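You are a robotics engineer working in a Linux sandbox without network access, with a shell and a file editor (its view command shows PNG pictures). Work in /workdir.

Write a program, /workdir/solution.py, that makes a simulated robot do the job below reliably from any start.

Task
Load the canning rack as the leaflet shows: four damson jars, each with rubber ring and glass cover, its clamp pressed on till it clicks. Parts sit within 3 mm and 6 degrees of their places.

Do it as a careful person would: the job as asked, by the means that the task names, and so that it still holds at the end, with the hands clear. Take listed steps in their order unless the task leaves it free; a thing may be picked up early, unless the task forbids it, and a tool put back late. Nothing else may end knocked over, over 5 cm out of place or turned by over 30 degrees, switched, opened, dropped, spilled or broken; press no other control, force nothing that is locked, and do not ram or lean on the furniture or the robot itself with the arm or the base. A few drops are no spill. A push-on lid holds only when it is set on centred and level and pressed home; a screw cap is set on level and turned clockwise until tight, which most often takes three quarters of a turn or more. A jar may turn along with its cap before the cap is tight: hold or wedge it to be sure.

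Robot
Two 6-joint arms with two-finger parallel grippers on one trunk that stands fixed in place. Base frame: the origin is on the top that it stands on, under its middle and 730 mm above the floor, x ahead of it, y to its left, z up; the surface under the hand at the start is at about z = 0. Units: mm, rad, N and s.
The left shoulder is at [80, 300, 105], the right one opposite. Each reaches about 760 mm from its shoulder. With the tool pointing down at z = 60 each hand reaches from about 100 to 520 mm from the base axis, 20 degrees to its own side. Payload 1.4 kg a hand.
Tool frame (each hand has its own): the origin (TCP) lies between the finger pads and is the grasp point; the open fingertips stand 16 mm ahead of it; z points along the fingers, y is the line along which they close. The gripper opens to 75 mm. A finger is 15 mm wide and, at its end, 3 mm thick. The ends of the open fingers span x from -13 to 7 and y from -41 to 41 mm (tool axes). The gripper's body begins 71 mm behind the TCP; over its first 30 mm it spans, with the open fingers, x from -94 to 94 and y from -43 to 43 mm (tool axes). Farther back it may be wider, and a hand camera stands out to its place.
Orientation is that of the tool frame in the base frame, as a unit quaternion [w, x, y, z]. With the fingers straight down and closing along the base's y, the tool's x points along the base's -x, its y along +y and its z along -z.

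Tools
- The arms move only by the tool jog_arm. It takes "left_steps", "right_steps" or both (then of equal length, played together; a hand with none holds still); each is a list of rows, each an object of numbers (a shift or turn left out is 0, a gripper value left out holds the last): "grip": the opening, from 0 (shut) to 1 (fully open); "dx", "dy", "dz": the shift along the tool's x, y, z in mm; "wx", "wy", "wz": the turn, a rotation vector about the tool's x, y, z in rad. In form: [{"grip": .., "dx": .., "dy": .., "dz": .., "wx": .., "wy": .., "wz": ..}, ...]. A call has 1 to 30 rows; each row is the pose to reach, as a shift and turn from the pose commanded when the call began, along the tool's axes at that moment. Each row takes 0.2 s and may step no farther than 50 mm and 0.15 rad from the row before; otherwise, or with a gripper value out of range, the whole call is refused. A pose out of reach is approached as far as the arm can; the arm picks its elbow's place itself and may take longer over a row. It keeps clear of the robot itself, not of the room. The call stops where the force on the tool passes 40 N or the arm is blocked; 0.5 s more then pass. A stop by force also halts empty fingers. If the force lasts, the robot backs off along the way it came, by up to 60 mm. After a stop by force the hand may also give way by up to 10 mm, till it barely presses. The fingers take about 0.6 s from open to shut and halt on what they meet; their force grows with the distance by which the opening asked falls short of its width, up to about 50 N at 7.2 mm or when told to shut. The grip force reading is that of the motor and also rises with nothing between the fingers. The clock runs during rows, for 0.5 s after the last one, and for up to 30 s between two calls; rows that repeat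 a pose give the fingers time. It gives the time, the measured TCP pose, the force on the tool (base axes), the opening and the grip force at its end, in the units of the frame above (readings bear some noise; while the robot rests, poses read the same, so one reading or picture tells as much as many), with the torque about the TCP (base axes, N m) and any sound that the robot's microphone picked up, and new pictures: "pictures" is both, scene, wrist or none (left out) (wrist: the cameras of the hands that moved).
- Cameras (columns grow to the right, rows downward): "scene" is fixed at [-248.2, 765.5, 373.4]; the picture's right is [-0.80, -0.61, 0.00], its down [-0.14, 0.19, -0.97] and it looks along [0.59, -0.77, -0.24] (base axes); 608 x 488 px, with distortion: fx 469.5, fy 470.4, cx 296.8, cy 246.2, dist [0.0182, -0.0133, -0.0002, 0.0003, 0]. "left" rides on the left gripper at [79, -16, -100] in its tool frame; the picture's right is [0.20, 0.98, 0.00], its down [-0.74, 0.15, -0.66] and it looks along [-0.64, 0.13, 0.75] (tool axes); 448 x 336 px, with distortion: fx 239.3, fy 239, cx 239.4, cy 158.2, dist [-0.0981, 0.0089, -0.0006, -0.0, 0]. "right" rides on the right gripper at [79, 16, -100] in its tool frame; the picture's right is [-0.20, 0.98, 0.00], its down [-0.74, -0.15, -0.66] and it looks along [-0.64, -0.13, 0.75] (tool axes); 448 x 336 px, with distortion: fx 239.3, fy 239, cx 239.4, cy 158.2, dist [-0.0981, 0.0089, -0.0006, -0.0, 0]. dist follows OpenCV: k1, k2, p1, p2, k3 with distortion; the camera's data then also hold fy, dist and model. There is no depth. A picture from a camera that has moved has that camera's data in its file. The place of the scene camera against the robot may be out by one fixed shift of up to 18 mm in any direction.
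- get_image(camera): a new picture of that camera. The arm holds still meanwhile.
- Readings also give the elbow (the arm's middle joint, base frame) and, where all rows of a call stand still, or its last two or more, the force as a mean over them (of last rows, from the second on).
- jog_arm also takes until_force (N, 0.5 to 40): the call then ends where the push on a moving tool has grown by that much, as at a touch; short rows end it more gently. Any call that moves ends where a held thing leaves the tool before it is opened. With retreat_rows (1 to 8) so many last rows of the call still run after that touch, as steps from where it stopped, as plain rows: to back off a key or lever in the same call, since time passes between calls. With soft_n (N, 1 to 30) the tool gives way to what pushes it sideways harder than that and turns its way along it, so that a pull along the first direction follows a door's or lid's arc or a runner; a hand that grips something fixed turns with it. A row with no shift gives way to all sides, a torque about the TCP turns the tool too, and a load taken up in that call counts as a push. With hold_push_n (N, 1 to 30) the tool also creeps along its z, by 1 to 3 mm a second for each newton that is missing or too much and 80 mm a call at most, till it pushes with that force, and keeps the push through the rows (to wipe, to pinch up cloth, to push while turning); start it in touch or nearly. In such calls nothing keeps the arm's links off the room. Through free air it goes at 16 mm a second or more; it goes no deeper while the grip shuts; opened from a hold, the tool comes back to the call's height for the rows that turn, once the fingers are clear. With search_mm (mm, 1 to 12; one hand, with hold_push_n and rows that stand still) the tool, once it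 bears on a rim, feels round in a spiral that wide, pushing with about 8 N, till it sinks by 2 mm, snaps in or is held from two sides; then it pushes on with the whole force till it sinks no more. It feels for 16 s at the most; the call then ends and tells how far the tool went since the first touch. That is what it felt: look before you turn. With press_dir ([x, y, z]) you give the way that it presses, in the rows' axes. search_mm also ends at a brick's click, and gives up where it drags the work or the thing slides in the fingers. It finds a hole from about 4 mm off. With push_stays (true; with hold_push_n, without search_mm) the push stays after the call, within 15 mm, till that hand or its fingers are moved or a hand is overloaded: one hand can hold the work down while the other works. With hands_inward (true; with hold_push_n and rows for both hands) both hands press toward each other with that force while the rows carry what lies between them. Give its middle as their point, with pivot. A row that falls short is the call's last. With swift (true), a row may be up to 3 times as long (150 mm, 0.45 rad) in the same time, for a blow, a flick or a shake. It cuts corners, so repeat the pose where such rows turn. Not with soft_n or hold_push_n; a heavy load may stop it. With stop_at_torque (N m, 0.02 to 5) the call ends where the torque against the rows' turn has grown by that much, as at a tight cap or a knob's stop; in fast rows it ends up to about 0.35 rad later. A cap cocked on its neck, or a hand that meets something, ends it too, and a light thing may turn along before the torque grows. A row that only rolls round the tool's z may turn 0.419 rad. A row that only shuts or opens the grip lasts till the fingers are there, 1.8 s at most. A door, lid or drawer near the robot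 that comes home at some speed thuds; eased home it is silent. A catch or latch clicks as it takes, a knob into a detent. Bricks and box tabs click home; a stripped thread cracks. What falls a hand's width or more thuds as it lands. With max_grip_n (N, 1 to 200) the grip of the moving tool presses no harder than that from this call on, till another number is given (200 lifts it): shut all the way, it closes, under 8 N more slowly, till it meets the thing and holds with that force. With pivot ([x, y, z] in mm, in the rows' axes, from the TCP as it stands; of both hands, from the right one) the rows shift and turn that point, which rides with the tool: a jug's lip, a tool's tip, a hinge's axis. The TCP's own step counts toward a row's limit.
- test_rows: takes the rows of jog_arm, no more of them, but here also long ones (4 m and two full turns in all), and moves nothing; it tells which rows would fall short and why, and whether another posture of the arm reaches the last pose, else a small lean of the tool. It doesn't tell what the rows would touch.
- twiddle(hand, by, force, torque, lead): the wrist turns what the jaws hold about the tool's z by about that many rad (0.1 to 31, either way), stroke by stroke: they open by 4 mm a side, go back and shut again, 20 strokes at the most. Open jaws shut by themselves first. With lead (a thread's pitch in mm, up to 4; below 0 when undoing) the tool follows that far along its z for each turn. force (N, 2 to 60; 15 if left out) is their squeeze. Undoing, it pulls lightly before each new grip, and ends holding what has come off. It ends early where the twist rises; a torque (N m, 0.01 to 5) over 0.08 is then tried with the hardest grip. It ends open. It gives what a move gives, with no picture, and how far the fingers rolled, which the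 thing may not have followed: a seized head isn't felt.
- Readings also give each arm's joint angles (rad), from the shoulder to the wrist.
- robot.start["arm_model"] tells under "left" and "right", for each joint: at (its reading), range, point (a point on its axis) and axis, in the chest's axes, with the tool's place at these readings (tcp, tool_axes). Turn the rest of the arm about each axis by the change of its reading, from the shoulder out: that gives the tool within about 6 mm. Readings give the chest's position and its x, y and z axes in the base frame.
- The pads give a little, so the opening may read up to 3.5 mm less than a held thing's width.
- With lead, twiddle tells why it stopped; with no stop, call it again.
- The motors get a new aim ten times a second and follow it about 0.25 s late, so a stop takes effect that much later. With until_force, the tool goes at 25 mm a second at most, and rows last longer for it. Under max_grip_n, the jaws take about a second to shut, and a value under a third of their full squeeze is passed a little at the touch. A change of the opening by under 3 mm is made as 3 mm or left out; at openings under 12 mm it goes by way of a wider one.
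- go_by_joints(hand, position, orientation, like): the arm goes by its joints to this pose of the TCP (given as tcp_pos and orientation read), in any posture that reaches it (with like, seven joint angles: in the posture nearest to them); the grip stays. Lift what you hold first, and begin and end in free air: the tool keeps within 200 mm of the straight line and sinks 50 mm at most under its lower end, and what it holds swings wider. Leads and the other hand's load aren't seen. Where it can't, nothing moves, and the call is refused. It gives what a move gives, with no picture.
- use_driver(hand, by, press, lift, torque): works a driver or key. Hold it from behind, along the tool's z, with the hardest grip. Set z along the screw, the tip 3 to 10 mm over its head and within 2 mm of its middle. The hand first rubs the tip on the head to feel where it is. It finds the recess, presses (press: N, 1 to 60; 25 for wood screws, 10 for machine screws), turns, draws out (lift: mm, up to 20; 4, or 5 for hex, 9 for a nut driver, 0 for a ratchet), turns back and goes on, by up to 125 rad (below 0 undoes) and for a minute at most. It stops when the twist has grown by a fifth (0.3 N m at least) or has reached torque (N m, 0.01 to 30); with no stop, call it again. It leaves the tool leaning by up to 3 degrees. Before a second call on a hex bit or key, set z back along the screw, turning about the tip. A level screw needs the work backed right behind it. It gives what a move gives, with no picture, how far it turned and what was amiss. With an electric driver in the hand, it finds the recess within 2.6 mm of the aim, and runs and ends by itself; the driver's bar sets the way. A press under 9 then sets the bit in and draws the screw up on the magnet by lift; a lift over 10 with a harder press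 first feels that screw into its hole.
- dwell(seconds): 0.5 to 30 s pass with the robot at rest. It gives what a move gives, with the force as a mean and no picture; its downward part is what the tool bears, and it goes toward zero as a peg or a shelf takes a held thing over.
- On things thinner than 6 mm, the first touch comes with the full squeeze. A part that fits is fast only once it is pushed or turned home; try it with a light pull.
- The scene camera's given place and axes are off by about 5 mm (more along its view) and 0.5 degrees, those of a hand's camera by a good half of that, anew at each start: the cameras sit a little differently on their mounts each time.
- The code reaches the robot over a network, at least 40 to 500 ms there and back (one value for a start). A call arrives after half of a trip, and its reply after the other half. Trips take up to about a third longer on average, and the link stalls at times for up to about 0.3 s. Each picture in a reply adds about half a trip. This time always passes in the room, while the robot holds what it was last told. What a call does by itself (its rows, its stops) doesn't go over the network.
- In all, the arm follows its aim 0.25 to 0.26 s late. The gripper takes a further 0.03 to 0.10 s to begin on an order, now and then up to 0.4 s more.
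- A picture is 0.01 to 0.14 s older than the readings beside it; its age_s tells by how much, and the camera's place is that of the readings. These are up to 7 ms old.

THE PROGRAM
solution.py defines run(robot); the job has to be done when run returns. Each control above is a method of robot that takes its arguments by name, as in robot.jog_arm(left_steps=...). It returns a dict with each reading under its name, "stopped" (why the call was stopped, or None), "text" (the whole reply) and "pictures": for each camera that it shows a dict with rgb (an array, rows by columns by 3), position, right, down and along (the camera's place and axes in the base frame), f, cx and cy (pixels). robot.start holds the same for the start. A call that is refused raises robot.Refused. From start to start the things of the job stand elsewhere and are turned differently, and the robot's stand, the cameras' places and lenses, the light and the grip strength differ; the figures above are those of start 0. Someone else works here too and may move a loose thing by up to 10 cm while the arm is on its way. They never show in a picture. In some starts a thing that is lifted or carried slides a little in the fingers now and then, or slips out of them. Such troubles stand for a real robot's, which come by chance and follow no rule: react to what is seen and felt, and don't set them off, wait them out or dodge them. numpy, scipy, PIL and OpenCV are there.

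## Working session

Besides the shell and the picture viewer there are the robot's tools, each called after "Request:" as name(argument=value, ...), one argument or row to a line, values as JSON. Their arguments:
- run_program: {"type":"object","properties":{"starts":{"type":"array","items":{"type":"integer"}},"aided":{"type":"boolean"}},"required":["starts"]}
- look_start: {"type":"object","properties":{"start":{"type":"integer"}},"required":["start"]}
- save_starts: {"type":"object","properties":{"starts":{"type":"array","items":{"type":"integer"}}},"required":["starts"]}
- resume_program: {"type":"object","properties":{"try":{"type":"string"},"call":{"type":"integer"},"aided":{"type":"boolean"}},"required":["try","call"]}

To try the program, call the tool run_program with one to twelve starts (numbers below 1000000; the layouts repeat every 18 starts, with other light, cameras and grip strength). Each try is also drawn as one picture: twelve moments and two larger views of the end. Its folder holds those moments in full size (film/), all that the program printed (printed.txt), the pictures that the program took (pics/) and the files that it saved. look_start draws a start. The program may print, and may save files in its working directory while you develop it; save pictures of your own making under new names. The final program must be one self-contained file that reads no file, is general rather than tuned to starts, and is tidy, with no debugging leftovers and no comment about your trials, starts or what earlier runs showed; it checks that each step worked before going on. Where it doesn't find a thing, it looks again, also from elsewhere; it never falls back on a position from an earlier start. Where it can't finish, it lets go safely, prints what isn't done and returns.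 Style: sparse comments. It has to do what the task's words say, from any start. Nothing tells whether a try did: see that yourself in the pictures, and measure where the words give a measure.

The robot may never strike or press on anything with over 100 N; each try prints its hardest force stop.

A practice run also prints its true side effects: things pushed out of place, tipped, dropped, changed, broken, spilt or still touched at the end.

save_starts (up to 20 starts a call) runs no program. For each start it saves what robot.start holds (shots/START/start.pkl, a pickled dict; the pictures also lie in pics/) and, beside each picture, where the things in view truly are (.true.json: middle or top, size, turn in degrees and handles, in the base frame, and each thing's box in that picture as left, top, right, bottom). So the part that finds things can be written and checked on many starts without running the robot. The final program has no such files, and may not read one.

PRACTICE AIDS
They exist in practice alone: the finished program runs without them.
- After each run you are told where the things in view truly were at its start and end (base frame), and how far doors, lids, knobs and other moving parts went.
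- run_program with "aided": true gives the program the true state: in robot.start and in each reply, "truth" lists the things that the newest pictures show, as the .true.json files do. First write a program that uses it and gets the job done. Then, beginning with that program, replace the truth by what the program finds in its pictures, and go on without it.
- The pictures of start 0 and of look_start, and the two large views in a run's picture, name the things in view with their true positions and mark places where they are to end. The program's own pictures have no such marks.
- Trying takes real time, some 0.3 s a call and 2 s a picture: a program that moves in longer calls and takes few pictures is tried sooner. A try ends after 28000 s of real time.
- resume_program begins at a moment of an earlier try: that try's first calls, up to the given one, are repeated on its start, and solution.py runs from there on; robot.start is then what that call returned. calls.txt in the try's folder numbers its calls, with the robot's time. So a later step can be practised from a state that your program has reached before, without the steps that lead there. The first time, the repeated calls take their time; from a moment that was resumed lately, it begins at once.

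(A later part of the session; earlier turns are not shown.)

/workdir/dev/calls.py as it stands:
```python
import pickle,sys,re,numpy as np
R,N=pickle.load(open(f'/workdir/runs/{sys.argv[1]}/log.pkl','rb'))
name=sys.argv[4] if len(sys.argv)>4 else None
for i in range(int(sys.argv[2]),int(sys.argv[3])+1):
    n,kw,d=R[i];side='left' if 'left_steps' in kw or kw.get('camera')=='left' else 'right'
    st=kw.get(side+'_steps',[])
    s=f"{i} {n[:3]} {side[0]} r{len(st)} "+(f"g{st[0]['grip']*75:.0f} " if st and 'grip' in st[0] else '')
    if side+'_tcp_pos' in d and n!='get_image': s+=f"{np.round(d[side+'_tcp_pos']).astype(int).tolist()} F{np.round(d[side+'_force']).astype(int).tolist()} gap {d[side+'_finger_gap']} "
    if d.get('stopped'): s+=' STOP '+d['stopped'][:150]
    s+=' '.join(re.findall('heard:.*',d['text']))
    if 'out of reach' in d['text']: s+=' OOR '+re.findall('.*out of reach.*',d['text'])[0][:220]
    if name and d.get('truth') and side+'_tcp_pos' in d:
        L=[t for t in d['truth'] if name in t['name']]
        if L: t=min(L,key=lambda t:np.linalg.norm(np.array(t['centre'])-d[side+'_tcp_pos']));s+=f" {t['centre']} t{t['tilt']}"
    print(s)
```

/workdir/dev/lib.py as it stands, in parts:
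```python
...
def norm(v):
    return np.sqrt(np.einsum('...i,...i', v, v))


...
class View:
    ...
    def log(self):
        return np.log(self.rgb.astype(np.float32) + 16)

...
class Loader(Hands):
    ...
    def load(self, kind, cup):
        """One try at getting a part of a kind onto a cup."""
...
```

```bash
cd /workdir && cat src/b_arm.py
```

```text
# ------------------------------------------------------------------- an arm

FRICTION_LAG = np.radians([.3, .95, .85, .9, .7, .75])
GEAR_PLAY = np.radians([.17, 0, 0, .06, .1, .13])
SAG = np.radians([0, .03, .01, .3, .6, 3.])
SERVO_STIFFNESS = np.array([80., 80., 80., 10., 10., 10.])
OPENING = 75.
TOUCH = 11.


class Arm:
    """One arm. Poses and angles here are the true ones, as far as the calibration tells."""

    def __init__(self, robot, side, sounds):
        self.robot, self.side, self.sounds = robot, side, sounds
        self.sign = 1 if side == 'left' else -1
        self.base = self.nominal_base = frame([60., 300. * self.sign, 105.])
        self.offsets, self.shift = np.zeros(6), np.zeros(3)
        s = self.sign
        axes = np.array([[.204 * s, .979, 0], [-.739, .154 * s, -.656], [-.643, .133 * s, .754]]).T
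        self.nominal_mount = frame([78.8, -16.3 * s, -100.2], Rotation.from_matrix(axes).as_matrix())
        self.mount = self.nominal_mount
        self.home = inverse(self.base, frame([398, 294 * s, 122], DOWN))
        self.parked = np.radians([60. * s, -8, -8, -30, 0, 0])
        self.barred, self.shunned, self.aim = np.zeros((0, 6)), [], None
        self.held, self.tint = None, np.zeros(3)
        self.play = np.zeros(6)
        self.read = self.view = None
        self.take(robot.start)
        self.command = self.read.copy()
        self.doubt = 1.

    def take(self, reply):
        key = self.side + '_'
        q, s = reply[key + 'joint angles'], self.sign
        a = np.array([-s * q[0], q[1], q[3] - np.pi / 2, q[4] - np.pi / 2, s * (q[5] - np.pi / 2), s * q[6]])
        p = pos(forward(self.nominal_base, a))
        J = jacobian(self.nominal_base, a, p)
        a += J.T @ np.linalg.solve(J @ J.T + 300. ** 2 * np.eye(3), reply[key + 'tcp_pos'] - p)
        if self.read is not None:
            self.play = np.clip(self.play - (a - self.read), -GEAR_PLAY, GEAR_PLAY)
        self.read = a
        self.gap = reply[key + 'finger_gap']
        self.force, self.torque = (np.array(reply[key + name], float) for name in ('force', 'wrist_torque'))
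        self.listen(reply)

    def listen(self, reply):
        self.sounds.update(re.findall('snap|click|pop', ' '.join(re.findall('heard:.*', reply['text']))))

    def bend(self, a):
        return SAG * gravity_torque(self.base, a, self.held.mass if self.held else 0.)

    @property
    def uncorrected(self):
        return self.read + self.play + self.bend(self.read)

    def error(self, reading):
        return self.offsets + shifting(self.base, reading, self.shift)

    @property
    def angles(self):
        return self.uncorrected + self.error(self.uncorrected)

    @property
    def pose(self):
        return forward(self.base, self.angles)

    def reading(self, a, rounds=1):
        r = a - self.error(a - self.offsets)
        for _ in range(rounds - 1):
            r = .3 * r + .7 * (a - self.error(r))
        return r

    def to_read(self, a):
        r = self.reading(a, 8)
        return r - self.bend(r)

    def room(self, a):
        """How far (rad) the nearest joint is from its end; negative out of range."""
        room, there = np.full(a.shape[:-1], -1.), ~np.isnan(a).any(-1)
        r = self.reading(a[there])
        room[there] = np.minimum(r - JOINT_LOW, JOINT_HIGH - r).min(-1)
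        return room

    def solve(self, T):
        return inverse(self.base, T)

    def line(self, start, goal):
        n = 2 + int(max(norm(pos(goal) - pos(start)) / 6, norm(turn_vec(rot(goal) @ rot(start).T)) / .04))
        return self.solve(blend(start, goal, np.linspace(0, 1, n)))

    def send(self, commands, grip=None, **options):
        """Play joint commands as rows; tells whether all of them ran."""
        commands = np.clip(np.atleast_2d(commands), JOINT_LOW - .03, JOINT_HIGH + .03)
        chain = [self.command]
        for c in commands:
            step = inv(forward(self.base, chain[-1])) @ forward(self.base, c)
            n = 1 + int(max(norm(pos(step)) / 46, norm(turn_vec(rot(step))) / .14))
            chain += list(np.linspace(chain[-1], c, n + 1)[1:])
        for first in range(1, len(chain), 30):
            part = np.array(chain[first:first + 30])
            steps = inv(forward(self.base, self.command)) @ forward(self.base, part)
            rows = [dict(zip(('dx', 'dy', 'dz', 'wx', 'wy', 'wz'), row))
                    for row in np.c_[pos(steps), turn_vec(rot(steps))].tolist()]
            if grip is not None:
                rows[0]['grip'] = float(np.clip(grip / OPENING, 0, 1))
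            reply = self.robot.jog_arm(**{self.side + '_steps': rows}, **options)
            self.take(reply)
            stop = reply['stopped']
            if stop or 'out of reach' in reply['text']:
                if 'would meet' in reply['text']:
                    self.barred = np.r_[self.barred, [self.angles + .17 * unit(part[-1] - self.read)]]
                way = np.linspace(np.r_[[self.command], part[:-1]], part, 12).reshape(-1, 6)
                off = norm(pos(forward(self.base, way)) - pos(forward(self.base, self.read)))
                self.command = way[off.argmin()]
                if not stop or 'the measured one' in stop or off.min() > 20:
                    self.command = self.read.copy()
                self.doubt = 1.
                if self.held:
                    self.take(self.robot.dwell(seconds=1.))
                    self.check_hold()
                return False
            self.command = part[-1]
            self.check_hold()
        return True

    def check_hold(self):
        thing = self.held
        if thing and self.gap < thing.width - 2.5 - thing.width / 10:
            thing.T = self.pose @ inv(thing.hold)
            self.held = thing.hold = None
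            raise Missing(f'the {thing.name} slipped out')

    def drive(self, targets, hold=1, touching=False, **options):
        """Follow joint readings, leading each joint by its friction."""
        at, lead, run = self.read.copy(), np.zeros(6), np.zeros(6)
        start, commands = at.copy(), []
        for target in targets:
            move = target - at
            going = np.abs(move) > 1e-3
            run = np.where(going, np.where(move * run > 0, run, 0) + move, run)
            lead = np.where(going, np.sign(move), lead)
            at = np.where(going, target, at)
            commands.append(at + lead * FRICTION_LAG)
        done = self.send(commands + commands[-1:] * hold, **options)
        if done and not touching and norm(self.force) < TOUCH:
            miss = self.read - at
            sliding = (np.abs(run) > .015) | ((lead != 0) & (np.abs(self.read - start) > .002) & (miss * lead > 0))
            stuck = (lead != 0) & (miss * lead < 0)
            self.command = self.command + np.where(sliding | stuck, max(self.doubt, .6) * miss, 0)
            self.doubt *= .7
        return done

    def follow(self, path, speed=35., **options):
        """Along true joint angles, easing in and out; speed in mm a row."""
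        path = np.r_[[self.angles], path]
        T = forward(self.base, path)
        spin = norm(turn_vec(rot(T[1:]) @ rot(T[:-1]).swapaxes(-1, -2)))
        swing = np.abs(np.diff(path, axis=0)).max(1)
        along = np.r_[0, np.cumsum(np.maximum(norm(np.diff(pos(T), axis=0)), 280 * np.maximum(spin, swing)) + 1e-6)]
        n = int(along[-1] / speed) + 1
        weights = np.r_[.5, np.ones(n - 1), .5, .2] if n > 1 else np.array([.7, .3])
        marks = np.cumsum(weights) / weights.sum() * along[-1]
        targets = np.stack([np.interp(marks, along, path[:, j]) for j in range(6)], 1)
        targets = self.to_read(targets)
        targets[-1] += GEAR_PLAY * np.sign(targets[-1] - targets[max(len(targets) - 3, 0)])
        return self.drive(targets, **options)

    def straight(self, goal, speed=20., **options):
        path = self.line(self.pose, goal)[1:]
        if np.any(self.room(path) < -.06):
            raise Trouble('out of reach')
        return self.follow(path, speed, **options)

    def settle(self, goal, point=(0, 0, 0), across=.8, height=1.5, tilt=1.2, tries=9):
        """Nudge the joints until a point of the tool is where the goal has it."""
        target = apply(goal, [point])[0]
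        whole = self.solve(goal)
        for k in range(tries):
            T = self.pose
            error = target - apply(T, [point])[0]
            off = np.degrees(norm(turn_vec(rot(goal) @ rot(T).T)))
            if max(norm(error[:2]) / across, abs(error[2]) / height) < 1 + k / 10 and off < tilt + .15 * k:
                return True
            if norm(self.force) > TOUCH:
                break
            if (off > tilt + .15 * k or norm(error) > 6) and not np.isnan(whole).any():
                move = whole - self.angles
                move *= np.abs(move) > np.radians([.12, .15, .2, .3, .3, .4])
            else:
                J = jacobian(self.base, self.angles, target)
                move, best = None, np.inf
                scale = np.array([1, 1, across / height])
                for n in (1, 2, 3):
                    for joints in map(list, combinations(range(5), n)):
                        d = np.linalg.lstsq(J[:, joints] * scale[:, None], error * scale, rcond=None)[0]
                        jitter = .003 * norm(J[:, joints].T * scale)
                        cost = (norm((J[:, joints] @ d - error) * scale) ** 2 + jitter @ jitter
                                + 3000 * np.sum((d - np.nan_to_num(whole - self.angles)[joints]) ** 2)
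                                - 3000 * np.sum(np.nan_to_num(whole - self.angles)[joints] ** 2))
                        if cost < best:
                            move, best = np.zeros(6), cost
                            move[joints] = d
            self.nudge(move)
        return False

    def nudge(self, move, **options):
        slack = np.where(np.abs(move) > 1e-3, self.play + GEAR_PLAY * np.sign(move), 0)
        return self.drive([self.read + move + slack], **options)

    def above(self, goal, rise):
        """The pose from which the shoulder alone lowers the tool by about rise onto the goal."""
        a = self.solve(goal)
        if np.isnan(a).any():
            raise Trouble('out of reach')
        a[1] -= rise / max(norm(jacobian(self.base, a, pos(goal))[:, 1]), 150)
        return forward(self.base, a)

    def sink(self, depth, **options):
        """Down by the shoulder alone, which keeps the other joints' friction out of it."""
        lever = max(norm(jacobian(self.base, self.angles, pos(self.pose))[:, 1]), 150)
        steps = np.linspace(0, depth / lever, 2 + int(abs(depth) / 4))[1:]
        return self.drive(self.read + np.outer(steps, np.eye(6)[1]), **options)

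    def press(self, point, newtons):
        """Presses down at a point, each joint aiming as far ahead as its share of the load will bend it."""
        torque = -jacobian(self.base, self.angles, point)[2] / 1000
        lag = FRICTION_LAG * np.tanh(torque / .02)
        self.send([self.read + lag + force * torque / SERVO_STIFFNESS for force in newtons])

    def ease(self):
        """Takes the push off whatever the hand bears on."""
        for _ in range(5):
            if norm(self.force) > 8:
                _, axes, T = joint_lines(self.base, self.angles)
                load = self.force @ jacobian(self.base, self.angles, pos(T)) / 1000 + axes @ self.torque
                self.send([self.command + .7 * load / SERVO_STIFFNESS] * 2)

    def grip(self, gap, squeeze=200):
        reply = self.robot.jog_arm(**{self.side + '_steps': [{'grip': float(np.clip(gap / OPENING, 0, 1))}] * 3},
                                   max_grip_n=squeeze)
        self.take(reply)
        return self.gap

    def look(self):
        reply = self.robot.get_image(camera=self.side)
        self.listen(reply)
        self.view = View(reply['pictures'][self.side], self)
        return self.view
```

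```bash
cd /workdir && python3 - <<'E'
import re
for l in open('runs/043_start121/out.txt'):
    m=re.match(r'\[(\d+)\]',l)
    if m: n=int(m.group(1))
    if 1035<=n<=1105: print(l.rstrip()[:300])
E
```

```text
[1037] shut 62.7 off [ 0.71 -0.54 -0.02] [0.14 0.   0.11] TRUE [258.0, 117.0, 19.0] t90 y-91.0
[1041] in hand 0.75 [ 0.46 -0.01  0.29] [-0.02  0.    0.05] gap 62.7 at [256.88 113.74  50.71] TRUE [257.0, 115.0, 51.0] t1 y150.0
[1048] entry [ 0.29  0.17 -0.36] want [258.08 114.78  35.5 ] TRUE [258.0, 116.0, 32.0] t1 y150.0
[1049] down [0.38 0.43 0.76] [-0.6 -1.2  3.6] TRUE [258.0, 115.0, 29.0] t0 y150.0
[1051] --- clamp [258.08 114.78  28.5 ] right hold 2 lean 12.0 stop None
[1054] locate clamp 0.71 moved [1.85 0.39 0.09] to [259.93 115.17  35.59]
[1064] shut 63.0 off [-0.93  0.02 -0.01] [-0.16 -0.11 -0.28] TRUE [259.0, 115.0, 29.0] t0 y150.0
[1068] in hand 0.7 [-2.25  0.01 -2.22] [-0.02  1.4   0.14] gap 62.7 at [ 324.03 -104.49  131.24] TRUE [324.0, -105.0, 130.0] t5 y90.0
[1068] cover seen 252 0.12
[1071] second look [ 0.14 -0.86 -0.55]
[1072] entry [0.4  0.05 0.72] want [ 325.84 -103.23   94.36] TRUE [326.0, -102.0, 112.0] t8 y90.0
[1074] probe 2.87 [-0.6 -1.   4.4]
[1075] down [-3.65 -4.42 17.1 ] [-0.2 -0.1 16.9] TRUE [323.0, -109.0, 102.0] t8 y90.0
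[1079] SLID 0.58 0.74
[1079] in hand 0.74 [-1.37 -0.01 -2.67] [-0.15  7.67  0.18] gap 62.7 at [ 326.88 -104.3   129.44] TRUE [325.0, -104.0, 129.0] t6 y90.0
[1081] in hand 0.77 [-0.01 -0.01 -0.1 ] [-0.03  0.38  0.08] gap 62.7 at [ 326.11 -103.35  134.5 ] TRUE [325.0, -103.0, 134.0] t1 y90.0
[1081] cover seen 234 0.1
[1085] second look [-1.01 -0.28  0.43]
[1087] entry [-0.33  0.13 -0.26] want [ 325.31 -103.37   95.26] TRUE [324.0, -103.0, 115.0] t1 y90.0
[1089] probe 0.73 [2.3 0.9 2.7]
[1090] down [-3.32 -4.14 13.16] [ 2.5  0.3 10.7] TRUE [321.0, -108.0, 102.0] t1 y90.0
[1094] in hand 0.75 [-0.09 -0.02  0.16] [-0.01  0.12 -0.01] gap 62.7 at [ 325.79 -105.57  135.67] TRUE [325.0, -105.0, 135.0] t2 y89.0
[1094] cover seen 231 -0.96
[1094] TROUBLE Trouble the cover is not on the jar
[1098] in hand 0.71 [0.35 0.03 0.14] [-0.   -0.45 -0.08] gap 62.7 at [ 499.15 -291.54   51.38] TRUE [498.0, -291.0, 50.0] t1 y-1.0
[1103] entry [-0.34 -0.23  0.19] want [ 498.49 -289.97   35.5 ] TRUE [498.0, -289.0, 32.0] t1 y0.0
[1104] down [-0.07 -0.24  3.1 ] [-0.3  0.1  1. ] TRUE [498.0, -289.0, 31.0] t1 y0.0
```

```bash
cd /workdir && cat dev/trace.py | head -30; python3 dev/trace.py 043_start121 cover 324 -103 780 1100 | tail -20; python3 dev/trace.py 043_start121 jar 324 -103 1060 1100 | tail -8;  python3 dev/calls.py 043_start121 1066 1095 | cut -c1-220
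```

```text
"""trace.py RUN name x y lo hi : changes in the truth of things near a place"""
import pickle,sys,re,numpy as np
R,N=pickle.load(open(f'/workdir/runs/{sys.argv[1]}/log.pkl','rb'));p=np.array(sys.argv[3:5],float);last=None
for i in range(int(sys.argv[5]),int(sys.argv[6])+1):
    n,kw,d=R[i];L=[(t['centre'],t['tilt']) for t in d.get('truth') or [] if sys.argv[2] in t['name'] and np.linalg.norm(np.array(t['centre'])[:2]-p)<80]
    h=re.findall('heard:.*',d['text'])
    if (L and L!=last) or h or d.get('stopped'): print(i,n,L,h,d.get('stopped'));last=L or last
    elif L: seen=i
    if L and n=='get_image': print(i,end=' ')
780 get_image [([325.0, -103.0, 90.0], 0)] [] None
780 782 785 797 804 815 823 837 840 848 jog_arm [([325.0, -103.0, 90.0], 0)] ['heard: snap'] None
853 856 860 865 879 881 890 899 902 913 jog_arm [([320.0, -106.0, 92.0], 8)] [] None
916 jog_arm [([320.0, -106.0, 92.0], 8)] ['heard: snap'] None
920 922 925 927 929 931 933 947 958 961 963 965 967 969 972 974 976 978 980 983 985 988 990 993 995 997 999 1001 1003 1005 1008 1021 1032 1041 1054 1068 1070 jog_arm [([320.0, -107.0, 91.0], 7)] [] None
1071 1072 jog_arm [([319.0, -107.0, 91.0], 9)] [] None
1073 jog_arm [([319.0, -108.0, 92.0], 10)] [] None
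1074 jog_arm [([317.0, -112.0, 92.0], 30)] [] None
1075 jog_arm [([317.0, -113.0, 91.0], 29)] [] None
1077 jog_arm [([317.0, -113.0, 90.0], 23)] [] None
1079 1081 1085 1089 jog_arm [([317.0, -114.0, 92.0], 35)] [] None
1090 jog_arm [([315.0, -119.0, 89.0], 34)] [] None
1073 jog_arm [([319.0, -108.0, 92.0], 10), ([326.0, -103.0, 53.0], 0)] [] None
1074 jog_arm [([317.0, -112.0, 92.0], 30), ([326.0, -101.0, 53.0], 0)] [] None
1075 jog_arm [([317.0, -113.0, 91.0], 29), ([326.0, -101.0, 53.0], 0)] [] None
1077 jog_arm [([317.0, -113.0, 90.0], 23), ([326.0, -101.0, 53.0], 0)] [] None
1079 1081 1085 1089 jog_arm [([317.0, -114.0, 92.0], 35), ([325.0, -101.0, 53.0], 0)] [] None
1090 jog_arm [([315.0, -119.0, 89.0], 34), ([325.0, -101.0, 53.0], 0)] [] None
1092 jog_arm [([326.0, -101.0, 53.0], 0)] [] None
1094 1098 1066 jog r r16 [326, -102, 143] F[-1, -1, -1] gap 62.7 
1067 jog r r2 [325, -107, 142] F[-1, -1, 0] gap 62.7 
1068 get r r0 
1069 jog r r5 [326, -104, 129] F[0, 1, 1] gap 62.7 
1070 jog r r2 [328, -105, 127] F[-3, 0, 0] gap 62.7 
1071 get r r0 
1072 jog r r2 [328, -106, 127] F[1, 1, 3] gap 62.7 
1073 jog r r3 [328, -106, 126] F[-1, 0, 4] gap 62.7 
1074 jog r r5 [323, -107, 117] F[-1, -1, 4] gap 62.7 
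1075 jog r r8 [322, -109, 115] F[0, 0, 17] gap 62.7 
1076 jog r r2 [323, -109, 116] F[0, 0, 6] gap 62.7 
1077 jog r r6 [322, -112, 139] F[-3, -2, -2] gap 62.7 
1078 jog r r3 [326, -105, 143] F[-4, -2, -2] gap 62.7 
1079 get r r0 
1080 jog r r5 [328, -106, 149] F[-4, -2, -3] gap 62.7 
1081 get r r0 
1082 jog r r6 [330, -103, 132] F[2, 2, 2] gap 62.7 
1083 jog r r2 [330, -104, 130] F[2, 1, 1] gap 62.7 
1084 jog r r2 [329, -105, 129] F[3, 3, 2] gap 62.7 
1085 get r r0 
1086 jog r r2 [326, -106, 129] F[3, 2, 1] gap 62.7 
1087 jog r r2 [327, -106, 130] F[1, 0, -1] gap 62.7 
1088 jog r r3 [327, -105, 127] F[-2, 0, -1] gap 62.7 
1089 jog r r5 [326, -106, 120] F[2, 1, 3] gap 62.7 
1090 jog r r7 [324, -110, 116] F[2, 0, 11] gap 62.7 
1091 jog r r2 [325, -111, 116] F[0, 2, 4] gap 62.7 
1092 jog r r7 [323, -113, 142] F[-4, -1, -3] gap 62.7 
1093 jog r r3 [326, -106, 150] F[-3, -3, -2] gap 62.7 
1094 get r r0 
1095 jog r r6 [332, -106, 168] F[-4, -2, -3] gap 62.7 
```

```bash
cd /workdir && python3 - <<'E'
import re
for l in open('runs/043_start121/out.txt'):
    m=re.match(r'\[(\d+)\]',l)
    if m: n=int(m.group(1))
    if 870<=n<=1035: print(l.rstrip()[:260])
E
python3 dev/calls.py 043_start121 896 922 | cut -c1-220
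```

```text
[874] shut 62.7 off [-0.37  0.9  -0.5 ] [-0.12 -0.16  0.57] TRUE [196.0, -173.0, 16.0] t91 y22.0
[879] SLID 0.56 0.74
[879] in hand 0.74 [ 1.75  0.02 -0.03] [ 0.09 -5.42 -0.12] gap 62.7 at [ 275.12 -454.97   50.17] TRUE [273.0, -455.0, 48.0] t1 y120.0
[881] in hand 0.59 [0.04 0.02 0.  ] [-0.02  0.6  -0.03] gap 62.7 at [ 273.15 -456.32   52.81] TRUE [272.0, -457.0, 51.0] t5 y120.0
[885] entry [ 0.22 -0.01  0.11] want [ 273.66 -455.2    35.5 ] TRUE [273.0, -457.0, 31.0] t5 y120.0
[886] down [2.21 0.21 2.51] [-3.   0.7  4. ] TRUE [274.0, -456.0, 29.0] t4 y120.0
[888] --- clamp [ 273.66 -455.2    28.5 ] right hold 2 lean 12.0 stop None
[890] locate clamp 0.63 moved [ 2.01 -1.49  0.07] to [ 275.67 -456.7    35.57]
[896] shut 63.0 off [ 0.25  0.29 -0.59] [0.17 0.13 0.21] TRUE [274.0, -456.0, 29.0] t0 y120.0
[899] in hand 0.62 [-0.56  0.08 -0.04] [-0.18 -1.22  0.01] gap 63.0 at [326.86   3.63 136.28] TRUE [325.0, 4.0, 137.0] t0 y90.0
[899] cover seen 280 0.13
[902] second look [ 0.45 -0.9   0.71]
[905] entry [ 0.04 -0.06  1.21] want [327.72   2.21  95.77] TRUE [326.0, 2.0, 119.0] t2 y90.0
[907] probe 1.03 [0.9 0.5 0.7]
[908] down [-0.97 -1.2   0.04] [2.4 2.2 7.1] TRUE [325.0, 2.0, 90.0] t1 y91.0
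[912] set [-0.19 -0.2   2.35] [-2.  -1.1 -0.2] TRUE [325.0, 2.0, 92.0] t1 y91.0
[913] press 12.0 [ 0.7  0.2 10.7] 3.85 set() TRUE [324.0, 1.0, 89.0] t1 y91.0
[915] press 20.0 [ 2.4  0.6 20.4] 3.59 set() TRUE [324.0, 1.0, 89.0] t1 y91.0
[918] KEPT
[925] inspect clamp 3 0.39 0.33 [ 532.32 -248.53   20.44] 87.83 TRUE [531.0, -248.0, 19.0] t90 y125.0
[931] inspect clamp 6 0.44 0.2 [ 532.35 -248.88   20.37] 87.6 TRUE [531.0, -248.0, 19.0] t90 y125.0
[931] --- clamp [ 532.35 -248.88   20.37] right hold 14 lean 22.4 stop (array([321.53, 165.9 ,  19.  ]), np.float64(90.0))
[933] locate clamp 0.73 moved [ 0.37 -0.14 -0.28] to [ 538.45 -245.02   20.38]
[943] shut 62.7 off [-0.31 -0.15  0.09] [-0.25 -0.1  -0.19] TRUE [531.0, -249.0, 19.0] t90 y125.0
[947] in hand 0.79 [-0.92  0.04 -0.87] [-0.07 -0.97  0.06] gap 62.7 at [318.74 160.65  40.46] TRUE [318.0, 161.0, 41.0] t96 y150.0
[950] entry [ 0.42 -0.21 -0.91] want [321.53 165.9   19.  ] TRUE [318.0, 160.0, 22.0] t96 y151.0
[951] down [0.65 0.02 1.19] [-3.6 -4.8 -0.6] TRUE [318.0, 160.0, 21.0] t96 y151.0
[953] --- clamp [318.03 159.84  19.  ] left hold 8 lean 36.0 stop (array([258.08, 114.78,  35.5 ]), np.float64(0.0))
[958] locate clamp 0.02 moved [-0.19  0.15  0.  ] to [321.35 166.05  19.  ]
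[958] TROUBLE Missing the clamp is not there
[965] inspect clamp 3 0.0 0.0 [337.34 172.05  19.1 ] 90.0 TRUE [402.0, 187.0, 19.0] t90 y138.0
[972] inspect clamp 6 0.0 -0.0 [336.71 170.05  28.65] 0.0 TRUE [402.0, 187.0, 19.0] t90 y138.0
[972] GONE clamp [318.03 159.84  19.  ]
[985] found clamp 0.41 [401.75 186.64  19.32] 90.0
[993] inspect clamp 3 0.42 0.24 [402.92 187.25  18.77] 90.0 TRUE [402.0, 187.0, 19.0] t90 y138.0
[993] found clamp 0.2 [407.91 194.86  18.96] 90.0
[993] KEPT
[999] inspect clamp 3 0.24 0.17 [403.29 188.84  18.94] 90.0 TRUE [402.0, 187.0, 19.0] t90 y138.0
[1005] inspect clamp 6 0.29 0.2 [402.69 187.26  19.22] 89.99 TRUE [402.0, 187.0, 19.0] t90 y138.0
[1005] --- clamp [402.69 187.26  19.22] left hold 11 lean 0.01 stop (array([251.08, 114.78,  19.  ]), np.float64(90.0))
[1008] locate clamp 0.71 moved [0.26 0.42 0.01] to [407.51 192.98  19.23]
[1017] shut 64.0 off [-0.1  -0.24 -0.82] [0.23 0.29 0.08] TRUE [403.0, 187.0, 19.0] t90 y137.0
[1021] in hand 0.77 [0.7  0.05 0.31] [ 0.24  1.14 -0.52] gap 64.0 at [257.29 115.32  41.68] TRUE [257.0, 116.0, 41.0] t90 y-91.0
[1024] entry [-0.05  0.48 -0.01] want [251.08 114.78  19.  ] TRUE [259.0, 116.0, 22.0] t90 y-92.0
[1025] down [0.54 0.03 0.69] [-2.   1.6  2.8] TRUE [258.0, 116.0, 19.0] t90 y-92.0
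[1027] --- clamp [258.08 114.78  19.  ] right hold 43 lean 38.0 stop (array([258.08, 114.78,  35.5 ]), np.float64(0.0))
[1032] locate clamp 0.75 moved [0.68 1.03 0.02] to [251.75 115.81  19.02]
896 jog r r3 g0 [274, -454, 36] F[0, 0, 0] gap 63.0 
897 jog r r6 [271, -453, 62] F[0, 0, -2] gap 63.0 
898 jog r r21 [325, 2, 146] F[-2, -3, -1] gap 63.0 
899 get r r0 
900 jog r r8 [327, 2, 124] F[4, 3, 1] gap 63.0 
901 jog r r2 [325, 1, 124] F[3, 3, 2] gap 63.0 
902 get r r0 
903 jog r r2 [325, 1, 124] F[1, 1, 0] gap 63.0 
904 jog r r2 [326, 0, 128] F[2, 2, 0] gap 63.0 
905 jog r r2 [326, 0, 128] F[0, 1, 0] gap 63.0 
906 jog r r4 [326, 0, 127] F[0, 0, -1] gap 63.0 
907 jog r r5 [326, 0, 116] F[1, 0, 1] gap 63.0 
908 jog r r7 [326, -1, 99] F[2, 2, 7] gap 63.0 
909 jog r r3 g0 [326, -1, 99] F[0, 1, 4] gap 62.7 
910 jog r r2 [326, 0, 102] F[0, 0, -1] gap 62.7 
911 jog r r2 [326, 0, 102] F[0, 0, -2] gap 62.7 
912 jog r r3 [325, 0, 101] F[-2, -1, 0] gap 62.7 
913 jog r r6 [323, -1, 97] F[1, 0, 11] gap 62.7 
914 jog r r3 [324, -1, 99] F[0, -1, 1] gap 62.7 
915 jog r r6 [322, -2, 96] F[2, 1, 20] gap 62.7 
916 jog r r3 [324, -1, 98] F[2, 1, 0] gap 62.7 heard: snap
917 jog r r3 g75 [324, 0, 98] F[2, 1, 0] gap 74.6 
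918 jog r r9 [324, -4, 146] F[-4, -4, -3] gap 74.6 
919 jog r r15 [511, -275, 97] F[-4, -1, 0] gap 74.6 
920 get r r0 
921 jog r r15 [549, -246, 98] F[5, 2, 0] gap 74.6 
922 get r r0 
```

```bash
cd /workdir && cat src/e_room.py src/h_plan.py
```

```text
# ------------------------------------------------------------ keeping clear

class Solid:
    """A box with rounded upright edges; with no half sides, a cylinder."""

    def __init__(self, T, low, high, radius=0., half=(0, 0)):
        self.back = inv(T @ frame([0, 0, (low + high) / 2]))
        self.radius, self.half = radius, np.r_[half, (high - low) / 2]

    def distance(self, points):
        def beyond(a, b):
            return np.sqrt(np.maximum(a, 0) ** 2 + np.maximum(b, 0) ** 2) + np.minimum(np.maximum(a, b), 0)

        x, y, z = np.abs(rot(self.back) @ np.reshape(points, (-1, 3)).T + self.back[:3, 3:]) - self.half[:, None]
        return beyond(beyond(x, y) - self.radius, z).reshape(np.shape(points)[:-1])


def hand_balls(gap):
    """Balls (x, y, z, radius) that fill the hand, in the tool's frame."""
    sections = np.r_[np.linspace(*FINGER_SECTIONS[:2], 5), np.linspace(*FINGER_SECTIONS[1:], 5)[1:]]
    skin = np.linspace(sections[:, :2], sections[:, 2:], 5).reshape(-1, 3)
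    fingers = np.concatenate([finger_points(skin, side, gap) for side in (-1, 1)])
    body = [[x, y, z, radius] for x, z, radius in ((-88, -62, 12), (-76, -84, 20), (-44, -84, 20), (-12, -84, 20))
            for y in np.linspace(-1, 1, 4) * max(gap / 2 + 8, 26)]
    body += [[-44, 0, -120, 36], [15, 0, -118, 16], [45, 0, -116, 16]]
    return np.r_[np.c_[fingers, np.zeros(len(fingers))], body]


def arm_balls(arm, a, gap, extra=None):
    """Centres (..., n, 3) and radii of balls that fill an arm and what it holds."""
    shoulder, elbow, pitch, centre, ahead, T = links(arm.base, a)
    hand = np.r_[hand_balls(gap), [np.r_[pos(arm.nominal_mount) - 10 * arm.nominal_mount[:3, 2], 25]]]
    if extra is not None:
        hand = np.r_[hand, extra]
    big = [(centre, 40), (centre + 45 * ahead, 38), ((centre + pitch) / 2 + 40 * ahead, 38), (pitch, 42)]
    big += [(elbow + u * (pitch - elbow), 45) for u in (0, .25, .5, .75)]
    big += [(shoulder + u * (elbow - shoulder), 42) for u in (.3, .55, .8)]
    return (np.concatenate([apply(T, hand[:, :3]), np.stack([b[0] for b in big], -2)], -2),
            np.r_[hand[:, 3], [b[1] for b in big]])


MAST = np.array([[32., 0, 10], [-114, 0, 314]])


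def rod_distance(points, a, b):
    a, b = a[..., None, :], b[..., None, :]
    u = np.clip(np.sum((points - a) * (b - a), -1) / np.sum((b - a) ** 2, -1), 0, 1)
    return norm(points - a - u[..., None] * (b - a))


def body_distance(arm, a):
    """The room that is left before the arm's controller stops it short of the robot's own body."""
    shoulder, elbow, pitch, centre, _, T = links(arm.nominal_base, arm.reading(a))
    hand = apply(T, [[-35, 0, -63], [92, -18 * arm.sign, -106], [-41, 0, -147]])
    post = pos(arm.nominal_base)
    wrist = np.concatenate([hand, np.stack([centre, pitch], -2)], -2)
    return np.concatenate([rod_distance(wrist, *MAST) - [111, 53, 85, 98, 118],
                           150 * norm(a[..., None, :] - arm.barred) - 25,
                           rod_distance(hand, shoulder, elbow) - [118, 60, 92],
                           rod_distance(hand, post * [1, 1, 0], post - [0, 0, 7]) - [144, 86, 118]], -1).min(-1)


class Space:
    """What one arm has to keep clear of."""

    def __init__(self, arm, solids, other, gap=None, held=None):
        self.arm, self.solids, self.held = arm, solids, held
        self.post = Solid(arm.base, -105, 50, 52)
        self.gap = arm.gap if gap is None else gap
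        centres, radii = other
        self.other = np.c_[centres, radii + 70][radii > 0]

    def clearance(self, a):
        centres, radii = arm_balls(self.arm, np.nan_to_num(a), self.gap, self.held)
        clear = 2 * body_distance(self.arm, np.nan_to_num(a))
        clear = np.minimum(clear, (self.post.distance(centres[..., :-3, :]) - radii[:-3]).min(-1))
        for group in (radii == 0, radii > 0):
            points = centres[..., group, :]
            middle = points.reshape(-1, 3).mean(0)
            span = norm(points - middle).max() + radii[group].max() + 40
            for solid in self.solids:
                if solid.distance(middle) < span:
                    clear = np.minimum(clear, (solid.distance(points) - radii[group]).min(-1))
        big = centres[..., radii > 0, None, :]
        apart = norm(big - self.other[:, :3]) - radii[radii > 0, None] - self.other[:, 3]
        return np.where(np.isnan(a).any(-1), -99, np.minimum(clear, apart.min((-1, -2))))

    def passable(self, corners, margin, ends):
        """Whether a chain of joint poses keeps the margin, less near ends that are tighter."""
        path = joint_path(corners)
        tips = pos(forward(self.arm.base, path))
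        need = np.full(len(path), float(margin))
        for end, clear in ends:
            need = np.minimum(need, clear - 1.5 + .2 * norm(tips - end))
        return all(np.all(self.clearance(path[k::3]) > need[k::3]) for k in (1, 0, 2) if k < len(path))

    def route(self, start, goal, rng):
        """Joint poses leading from start to goal, or None."""
        ends = [(pos(forward(self.arm.base, a)), float(self.clearance(a))) for a in (start, goal)]

        def raised(a, lift, fold):
            b = a + np.array([0, -lift - fold, fold * .8, .2 * fold + .6 * lift, 0, 0])
            r = self.arm.reading(b)
            return b + np.clip(r, JOINT_LOW + .05, JOINT_HIGH - .05) - r

        tries = [[start, goal]]
        for fold, lift in sorted(product((0, .2, .45), (.08, .16, .26, .4, .6)), key=lambda t: 1.5 * t[0] + t[1]):
            tries += [[start, raised(start, lift, fold), raised(goal, lift, fold), goal]]
        for corners in tries:
            if self.passable(corners, 16, ends):
                return joint_path(corners)
        trees = [[[start]], [[goal]]]
        for k in range(1200):
            margin = max(16 - k / 80, 7)
            own, facing = trees[k % 2], trees[1 - k % 2]
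            chain = own[rng.integers(len(own))]
            step = chain[-1] + rng.normal(0, rng.uniform(.03, .35), 6)
            step = raised(step, rng.uniform(0, .3), rng.uniform(-.15, .2))
            if self.passable([chain[-1], step], margin, ends):
                own.append(chain + [step])
                nearest = min(facing, key=lambda c: norm(c[-1] - step))
                if self.passable([step, nearest[-1]], margin, ends):
                    corners = (own[-1] + nearest[::-1])[::1 - 2 * (k % 2)]
                    for i in range(len(corners) - 2, 0, -1):
                        if self.passable([corners[i - 1], corners[i + 1]], margin, ends):
                            del corners[i]
                    return joint_path(corners)
        return None


def joint_path(corners, step=.025):
    return np.concatenate([np.linspace(a, b, 1 + int(np.abs(b - a).max() / step), endpoint=False)
                           for a, b in zip(corners, corners[1:])] + [[corners[-1]]])


# ----------------------------------------------------------------- planning

RELAY_COST = 2.5


def way_out(tools):
    """The direction nearest to straight up in which open fingers slide off a part."""
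    closing = tools[..., :3, 1]
    return unit(UP - closing[..., 2:] * closing)


def held_balls(thing):
    """Balls that fill a held part, in the tool's frame."""
    points = apply(inv(thing.hold), np.r_[thing.corners, [thing.centre]])
    return np.c_[points, np.r_[np.zeros(len(points) - 1), min(thing.radius, (thing.high - thing.low) / 2)]]


class Planner(Finder):
    def effort(self, arm, tools, gap, skip, leeway=0):
        """How awkward each tool frame is for an arm; infinite where it can't be had."""
        a, over = arm.solve(tools), arm.solve(shifted(tools, 30 * way_out(tools)))
        room = np.minimum(arm.room(a), arm.room(over) + .02)
        can = (room > .03 - .02 * leeway) & (tools[..., 2, 2] < -.45)
        cost = np.full(room.shape, np.inf)
        if can.any():
            space = self.space(arm, skip, gap)
            clear, a = np.minimum(space.clearance(a[can]), space.clearance(over[can]) - 3), a[can]
            bent = (angle_between(tools[can][:, :3, 2], -UP) / 50) ** 2 + .5 * a[:, 4] ** 2 + .08 * a[:, 5] ** 2
            tight = 2 * np.exp(-room[can] / .07) + np.exp(-clear / 2) + 2 * np.exp(-body_distance(arm, a) / 20)
            cost[can] = np.where(clear > -.5 - leeway, bent + tight, np.inf)
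        for tool in arm.shunned:
            cost += 3 * ((norm(pos(tools) - pos(tool)) < 25) & (np.sum(rot(tools) * rot(tool), (-1, -2)) > 2.9))
        return cost

    def ways(self, arm, thing, frames, leeway=0):
        """For a part at each of some frames and for each hold: the least effort, and the tool frame for it."""
        holds = thing.holds
        tools = frames[:, None, None] @ thing.turns[:, None] @ holds.frames
        cost = np.empty(tools.shape[:3])
        for gap, k in product(set(holds.gaps), range(len(frames))):
            own = holds.gaps == gap
            cost[k][:, own] = self.effort(arm, tools[k][:, own], gap, [thing], leeway)
        best = cost.argmin(1)
        return cost.min(1) + holds.costs / 2, tools[np.arange(len(frames))[:, None], best, np.arange(best.shape[1])]

    def taking(self, thing, leeway=0):
        """By arm and hold, the effort of taking a part and the tool frame for it."""
        T = shifted(thing.T, 14 * UP * thing.on_stand)
        costs, tools = map(np.array, zip(*(self.ways(arm, thing, T[None], leeway) for arm in self.arms)))
        return costs[:, 0], tools[:, 0]

    def tight_taking(self, thing):
        """As taking, but adds the best of many more holds if none of the usual ones will do."""
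        usual = thing.holds = type(thing).holds
        costs, tools = self.taking(thing)
        if costs.min() < 4:
            return costs, tools
        thing.holds = usual.varied(min(2, (thing.high - thing.low) / 5))
        costs, tools = self.taking(thing, 1.3)
        best = np.r_[:len(usual.costs), np.argsort(costs.min(0))[:12]]
        thing.holds = thing.holds.picked(best)
        return costs[:, best], tools[:, best]

    def seating(self, thing, goal):
        """By arm and hold, the effort of setting a part at its goal."""
        costs = np.array([self.ways(arm, thing, goal[None])[0][0] for arm in self.arms])
        if isinstance(thing, Clamp):
            costs[:, angle_between(thing.holds.frames[:, :3, 2], -UP) > 37] = np.inf
        return costs

    def free_places(self, thing, count=8):
        """Well spread places on the board with room for a hand around them."""
        grid = apply(self.rack, list(product(np.arange(-120, 121, 15), np.arange(-420, 421, 15), [BOARD_Z - PLATE_Z])))
        solids = self.solids([thing])
        room = np.min([s.distance(grid + [0, 0, 12]) for s in solids if s.distance(grid + [0, 0, 60]).max() > 200], 0)
        merit = np.minimum(room, 85) - norm(grid[:, :2] - [280, 0]) / 25
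        places = []
        while len(places) < count and np.any(room > 46):
            places.append(grid[np.argmax(np.where(room > 46, merit, -np.inf))])
            room = np.where(norm(grid - places[-1]) < 75, 0, room)
        return np.array(places).reshape(-1, 3)

    def plan(self, thing, goal, direct=True):
        """The first move that brings a part to its goal: arm, hold, tool frame, and where it is put down."""
        (first, tools), last = self.tight_taking(thing), self.seating(thing, goal)
        total, stops = np.where(direct, first + last, np.inf)[:, None], [goal]
        if total.min() > RELAY_COST + 1 and first.min() < np.inf:
            relays = np.array([thing.resting(place, R) for place in self.free_places(thing) for R in thing.rests])
            if len(relays):
                at = np.array([self.ways(arm, thing, relays)[0] for arm in self.arms])
                onward = RELAY_COST + (at + last[:, None]).min((0, 2))
                between = (at[:, :, None] + at[:, None]).min((0, 3))
                for _ in range(2):
                    onward = np.minimum(onward, RELAY_COST + (between + onward).min(1))
                total = np.concatenate([total, first[:, None] + at + onward[:, None]], 1)
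                stops += list(relays)
        side, stop, hold = np.unravel_index(total.argmin(), total.shape)
        if np.isinf(total.min()):
            raise Trouble(f'no way to take the {thing.name} there')
        return self.arms[side], hold, tools[side, hold], None if stop == 0 else stops[stop]
```

```bash
cd /workdir && python3 - <<'E'
import pickle,numpy as np
R,N=pickle.load(open('runs/043_start121/log.pkl','rb'))
for i in (902,908,912,913,914,916,918,920):
    n,kw,d=R[i]
    print(i,n,[(t['name'][:14],t['centre'],t['tilt']) for t in d.get('truth') or [] if 300<t['centre'][0]<400 and -130<t['centre'][1]<-30])
print(R[913][2]['text'][:900])
E
ls runs/043_start121/pics | sed -n '1,2p'; ls runs/043_start121/pics/*.png | wc -l; ls runs/043_start121/pics/*.png | awk -F/ '{print $4}' | awk '$1+0>960 && $1+0<1010' | tr '\n' ' '
```

```text
902 get_image [('glass jar cove', [325.0, -103.0, 90.0], 0), ('damson jar', [326.0, -103.0, 53.0], 0), ('rubber sealing', [326.0, -103.0, 83.0], 0)]
908 jog_arm [('glass jar cove', [325.0, -103.0, 90.0], 0), ('damson jar', [326.0, -103.0, 53.0], 0), ('rubber sealing', [326.0, -103.0, 83.0], 0)]
912 jog_arm [('glass jar cove', [325.0, -103.0, 90.0], 0), ('damson jar', [326.0, -103.0, 53.0], 0), ('rubber sealing', [326.0, -103.0, 83.0], 0)]
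913 jog_arm [('glass jar cove', [320.0, -106.0, 92.0], 8), ('damson jar', [326.0, -103.0, 53.0], 0), ('rubber sealing', [326.0, -103.0, 83.0], 0)]
914 jog_arm [('glass jar cove', [320.0, -106.0, 92.0], 8), ('damson jar', [326.0, -103.0, 53.0], 0), ('rubber sealing', [326.0, -103.0, 83.0], 0)]
916 jog_arm [('glass jar cove', [320.0, -106.0, 92.0], 8), ('damson jar', [326.0, -103.0, 53.0], 0), ('rubber sealing', [326.0, -103.0, 83.0], 0)]
918 jog_arm [('glass jar cove', [320.0, -106.0, 92.0], 8), ('damson jar', [326.0, -103.0, 53.0], 0), ('rubber sealing', [326.0, -103.0, 83.0], 0)]
920 get_image [('glass jar cove', [320.0, -106.0, 92.0], 8), ('damson jar', [326.0, -103.0, 53.0], 0), ('rubber sealing', [326.0, -103.0, 83.0], 0)]
time_s: 1853.7
left_tcp_pos: [243.9, 599.4, 292.9]
left_orientation: [0.343, -0.48, 0.787, 0.18]
left_force: [-0.9, -0.6, -0.6]
left_mean force: [-0.18, -1.18, -1.0]
left_wrist_torque: [0.04, 0.03, 0.02]
left_finger_gap: 70.6
left_finger_force: 0.1
left_joint angles: [-1.028, -0.11, 0.0, 1.401, 1.052, 1.573, 0.066]
left_elbow: [55.2, 292.0, 367.1]
right_tcp_pos: [323.0, -1.4, 96.9]
right_orientation: [0.103, 0.008, 0.995, -0.001]
right_force: [0.7, 0.2, 10.7]
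right_mean force: [0.91, 0.32, 10.19]
right_wrist_torque: [-0.03, 0.1, -0.01]
right_finger_gap: 62.7
right_finger_force: 53.0
right_joint angles: [0.833, 0.476, 0.0, 1.323, 1.203, 1.726, 0.836]
right_elbow: [154.9, -195.8, 340.1]
right joints allow a turn about the tool's z of: [1.222, -2.967]
chest position: [-0.1, -0.2, 105.0]
chest axes: [[1.0, 0.0, 0.0001], [0.0, 1.0, 0.0], [-0.0001, 0.0, 1.0]]
000_left.json
000_left.png
901
963_right.png 966_right.png 984_right.png 986_right.png 989_right.png 991_right.png 993_right.png 995_right.png 997_right.png 
```

```bash
cd /workdir && cat > dev/jumps.py <<'E'
import pickle,sys,glob,re,numpy as np
for f in sorted(glob.glob('/workdir/runs/0[2-4]*/log.pkl')):
    try: R,N=pickle.load(open(f,'rb'))
    except Exception as e: continue
    prev=None
    for i,(n,kw,d) in enumerate(R):
        tr=d.get('truth') or []
        if prev is not None and n!='get_image' and len(tr)==len(prev):
            for a,b in zip(prev,tr):
                if a['name']==b['name'] and a['centre'][2]>78 and ('cover' in a['name'] or 'ring' in a['name']):
                    m=np.linalg.norm(np.subtract(a['centre'],b['centre']))
                    if m>2.5 and a['centre'][2]<92:
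                        ds=[np.linalg.norm((np.array(x[s+'_tcp_pos'])-a['centre'])[:2]) for x in (d,R[i-1][2]) for s in ('left','right') if s+'_tcp_pos' in x]
                        if ds and min(ds)>60: print(f.split('/')[3],i,a['name'][:12],a['centre'],b['centre'],b['tilt'],round(min(ds)),re.findall('heard:.*',d['text']),len(kw.get('left_steps') or kw.get('right_steps') or []))
        prev=tr
E
timeout 550 python3 dev/jumps.py | head -40; ls runs/*/log.pkl | wc -l
```

```text
031_start5 2145 rubber seali [427.0, 53.0, 83.0] [439.0, 14.0, 67.0] 69 198 [] 30
031_start5 2145 glass jar co [427.0, 53.0, 90.0] [440.0, 8.0, 70.0] 69 198 [] 30
031_start5 2145 spring clamp [428.0, 52.0, 88.0] [440.0, 10.0, 70.0] 69 200 [] 30
033_start48 1474 rubber seali [430.0, 101.0, 83.0] [425.0, 140.0, 66.0] 73 110 [] 17
033_start48 1474 glass jar co [429.0, 101.0, 90.0] [424.0, 147.0, 68.0] 73 110 [] 17
033_start48 1474 spring clamp [430.0, 101.0, 88.0] [423.0, 145.0, 68.0] 73 110 [] 17
033_start53 1130 rubber seali [430.0, -153.0, 83.0] [446.0, -334.0, 13.0] 180 277 [] 26
033_start53 1130 glass jar co [430.0, -153.0, 90.0] [407.0, -256.0, 29.0] 154 277 [] 26
033_start53 1683 glass jar co [325.0, -48.0, 90.0] [322.0, -47.0, 90.0] 0 99 [] 16
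033_start53 1683 rubber seali [326.0, -48.0, 83.0] [323.0, -48.0, 83.0] 0 98 [] 16
034_start68 1050 glass jar co [431.0, -3.0, 90.0] [377.0, -35.0, 24.0] 180 93 [] 3
043_start118 1062 glass jar co [324.0, -149.0, 90.0] [329.0, -148.0, 92.0] 5 148 [] 3
043_start121 913 glass jar co [325.0, -103.0, 90.0] [320.0, -106.0, 92.0] 8 102 [] 6
69
```

```bash
cd /workdir && python3 dev/calls.py 034_start68 1046 1053 | cut -c1-200; echo; python3 dev/calls.py 043_start118 1056 1066 | cut -c1-200; python3 - <<'E'
import re
for f,lo,hi in (('034_start68',1040,1056),('043_start118',1050,1100)):
  for l in open(f'/workdir/runs/{f}/out.txt'):
    m=re.match(r'\[(\d+)\]',l)
    if m: n=int(m.group(1))
    if lo<=n<=hi: print(l.rstrip()[:200])
  print()
E
```

```text
1046 jog l r6 [428, 91, 106] F[1, 0, 2] gap 62.9 
1047 jog l r6 [428, 89, 103] F[0, -1, 12] gap 62.9 
1048 jog l r3 [428, 90, 107] F[-2, 1, 2] gap 62.9 
1049 jog l r6 [427, 90, 100] F[-1, 2, 20] gap 62.9 heard: snap
1050 jog l r3 [428, 90, 106] F[2, -2, 1] gap 62.9 
1051 get l r0 
1052 jog l r6 [427, 92, 112] F[-4, 2, -6] gap 62.9 
1053 get l r0 

1056 get r r0 
1057 jog r r2 [434, -252, 104] F[-3, 0, -2] gap 62.6 
1058 jog r r4 [434, -252, 99] F[-3, 0, 1] gap 62.6 
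1059 jog r r6 [433, -252, 97] F[0, 0, 13] gap 62.6 
1060 jog r r2 [434, -251, 99] F[0, -1, 3] gap 62.6 
1061 jog r r6 [431, -251, 95] F[-1, -1, 21] gap 62.6 heard: snap
1062 jog r r3 [431, -252, 98] F[0, 0, 0] gap 62.6 
1063 jog r r3 g75 [432, -252, 98] F[-2, 0, -1] gap 74.6 
1064 jog r r9 [432, -252, 143] F[-4, -1, -2] gap 74.6 
1065 jog r r13 [462, -562, 72] F[-4, 4, -1] gap 74.6 
1066 get r r0 
[1040] down [ 0.79 -0.65  1.74] [ 4.1 -2.1  2.1] TRUE [429.0, 102.0, 90.0] t1 y90.0
[1040] PULL0 unsnapped
[1043] follows 329 266.76 53.43
[1043] pull False 11.97 TRUE [429.0, 102.0, 102.0] t1 y90.0
[1047] press 12.0 [ 0.4 -0.8 12.5] 2.66 None  TRUE [430.0, 101.0, 89.0] t0 y90.0
[1049] press 20.0 [-0.7  1.7 19.7] 6.51 None heard: snap TRUE [430.0, 102.0, 88.0] t0 y90.0
[1050] PULL1 snapped
[1053] follows 329 69.1 202.52
[1053] pull True 6.05 TRUE [429.0, 102.0, 95.0] t1 y90.0
[1056] KEPT

[1050] press 20.0 [ 2.4  0.1 21.7] 4.31 set() TRUE [426.0, -253.0, 88.0] t1 y90.0
[1052] press 27.0 [ 2.8  0.5 28.2] 6.05 set() TRUE [425.0, -253.0, 88.0] t1 y90.0
[1056] follows 279 106.88 52.64
[1056] pull False 9.8 TRUE [421.0, -253.0, 98.0] t0 y90.0
[1058] set [0.42 0.43 1.21] [-2.9  0.   1.1] TRUE [432.0, -252.0, 90.0] t1 y90.0
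[1059] press 12.0 [ 0.2  0.4 13. ] 2.21 set() TRUE [432.0, -252.0, 89.0] t1 y90.0
[1061] press 20.0 [-1.1 -1.2 20.6] 4.28 {'snap'} TRUE [429.0, -253.0, 88.0] t0 y90.0
[1064] KEPT
[1070] inspect clamp 3 0.54 0.15 [ 471.44 -513.76   18.52] 90.01 TRUE [472.0, -514.0, 19.0] t90 y120.0
[1070] --- clamp [ 471.44 -513.76   18.52] right hold 14 lean 19.99 stop (array([281.37,  -1.35,  19.  ]), np.float64(90.0))
[1073] locate clamp 0.63 moved [-1.12 -0.21 -0.08] to [ 476.42 -510.53   18.43]
[1078] shut 62.9 off [-0.72 -0.09  0.06] [ 0.26 -0.14  0.17] TRUE [472.0, -513.0, 19.0] t90 y119.0
[1082] in hand 0.73 [1.16 0.04 0.09] [0.08 0.57 0.03] gap 62.9 at [287.69  -4.65  41.2 ] TRUE [287.0, -5.0, 40.0] t91 y-119.0
[1085] entry [ 0.11  0.19 -0.71] want [281.37  -1.35  19.  ] TRUE [289.0, -5.0, 23.0] t91 y-120.0
[1086] down [0.31 0.45 0.34] [-0.4 -0.3  2.5] TRUE [288.0, -6.0, 19.0] t91 y-120.0
[1088] --- clamp [287.44  -4.85  19.  ] right hold 43 lean 38.0 stop (array([287.52,  70.15,  35.5 ]), np.float64(0.0))
[1090] locate clamp 0.65 moved [ 2.16 -2.18  0.01] to [283.53  -3.53  19.01]
[1098] shut 62.8 off [0.09 0.08 0.12] [0.19 0.06 0.38] TRUE [288.0, -7.0, 19.0] t90 y-121.0
```

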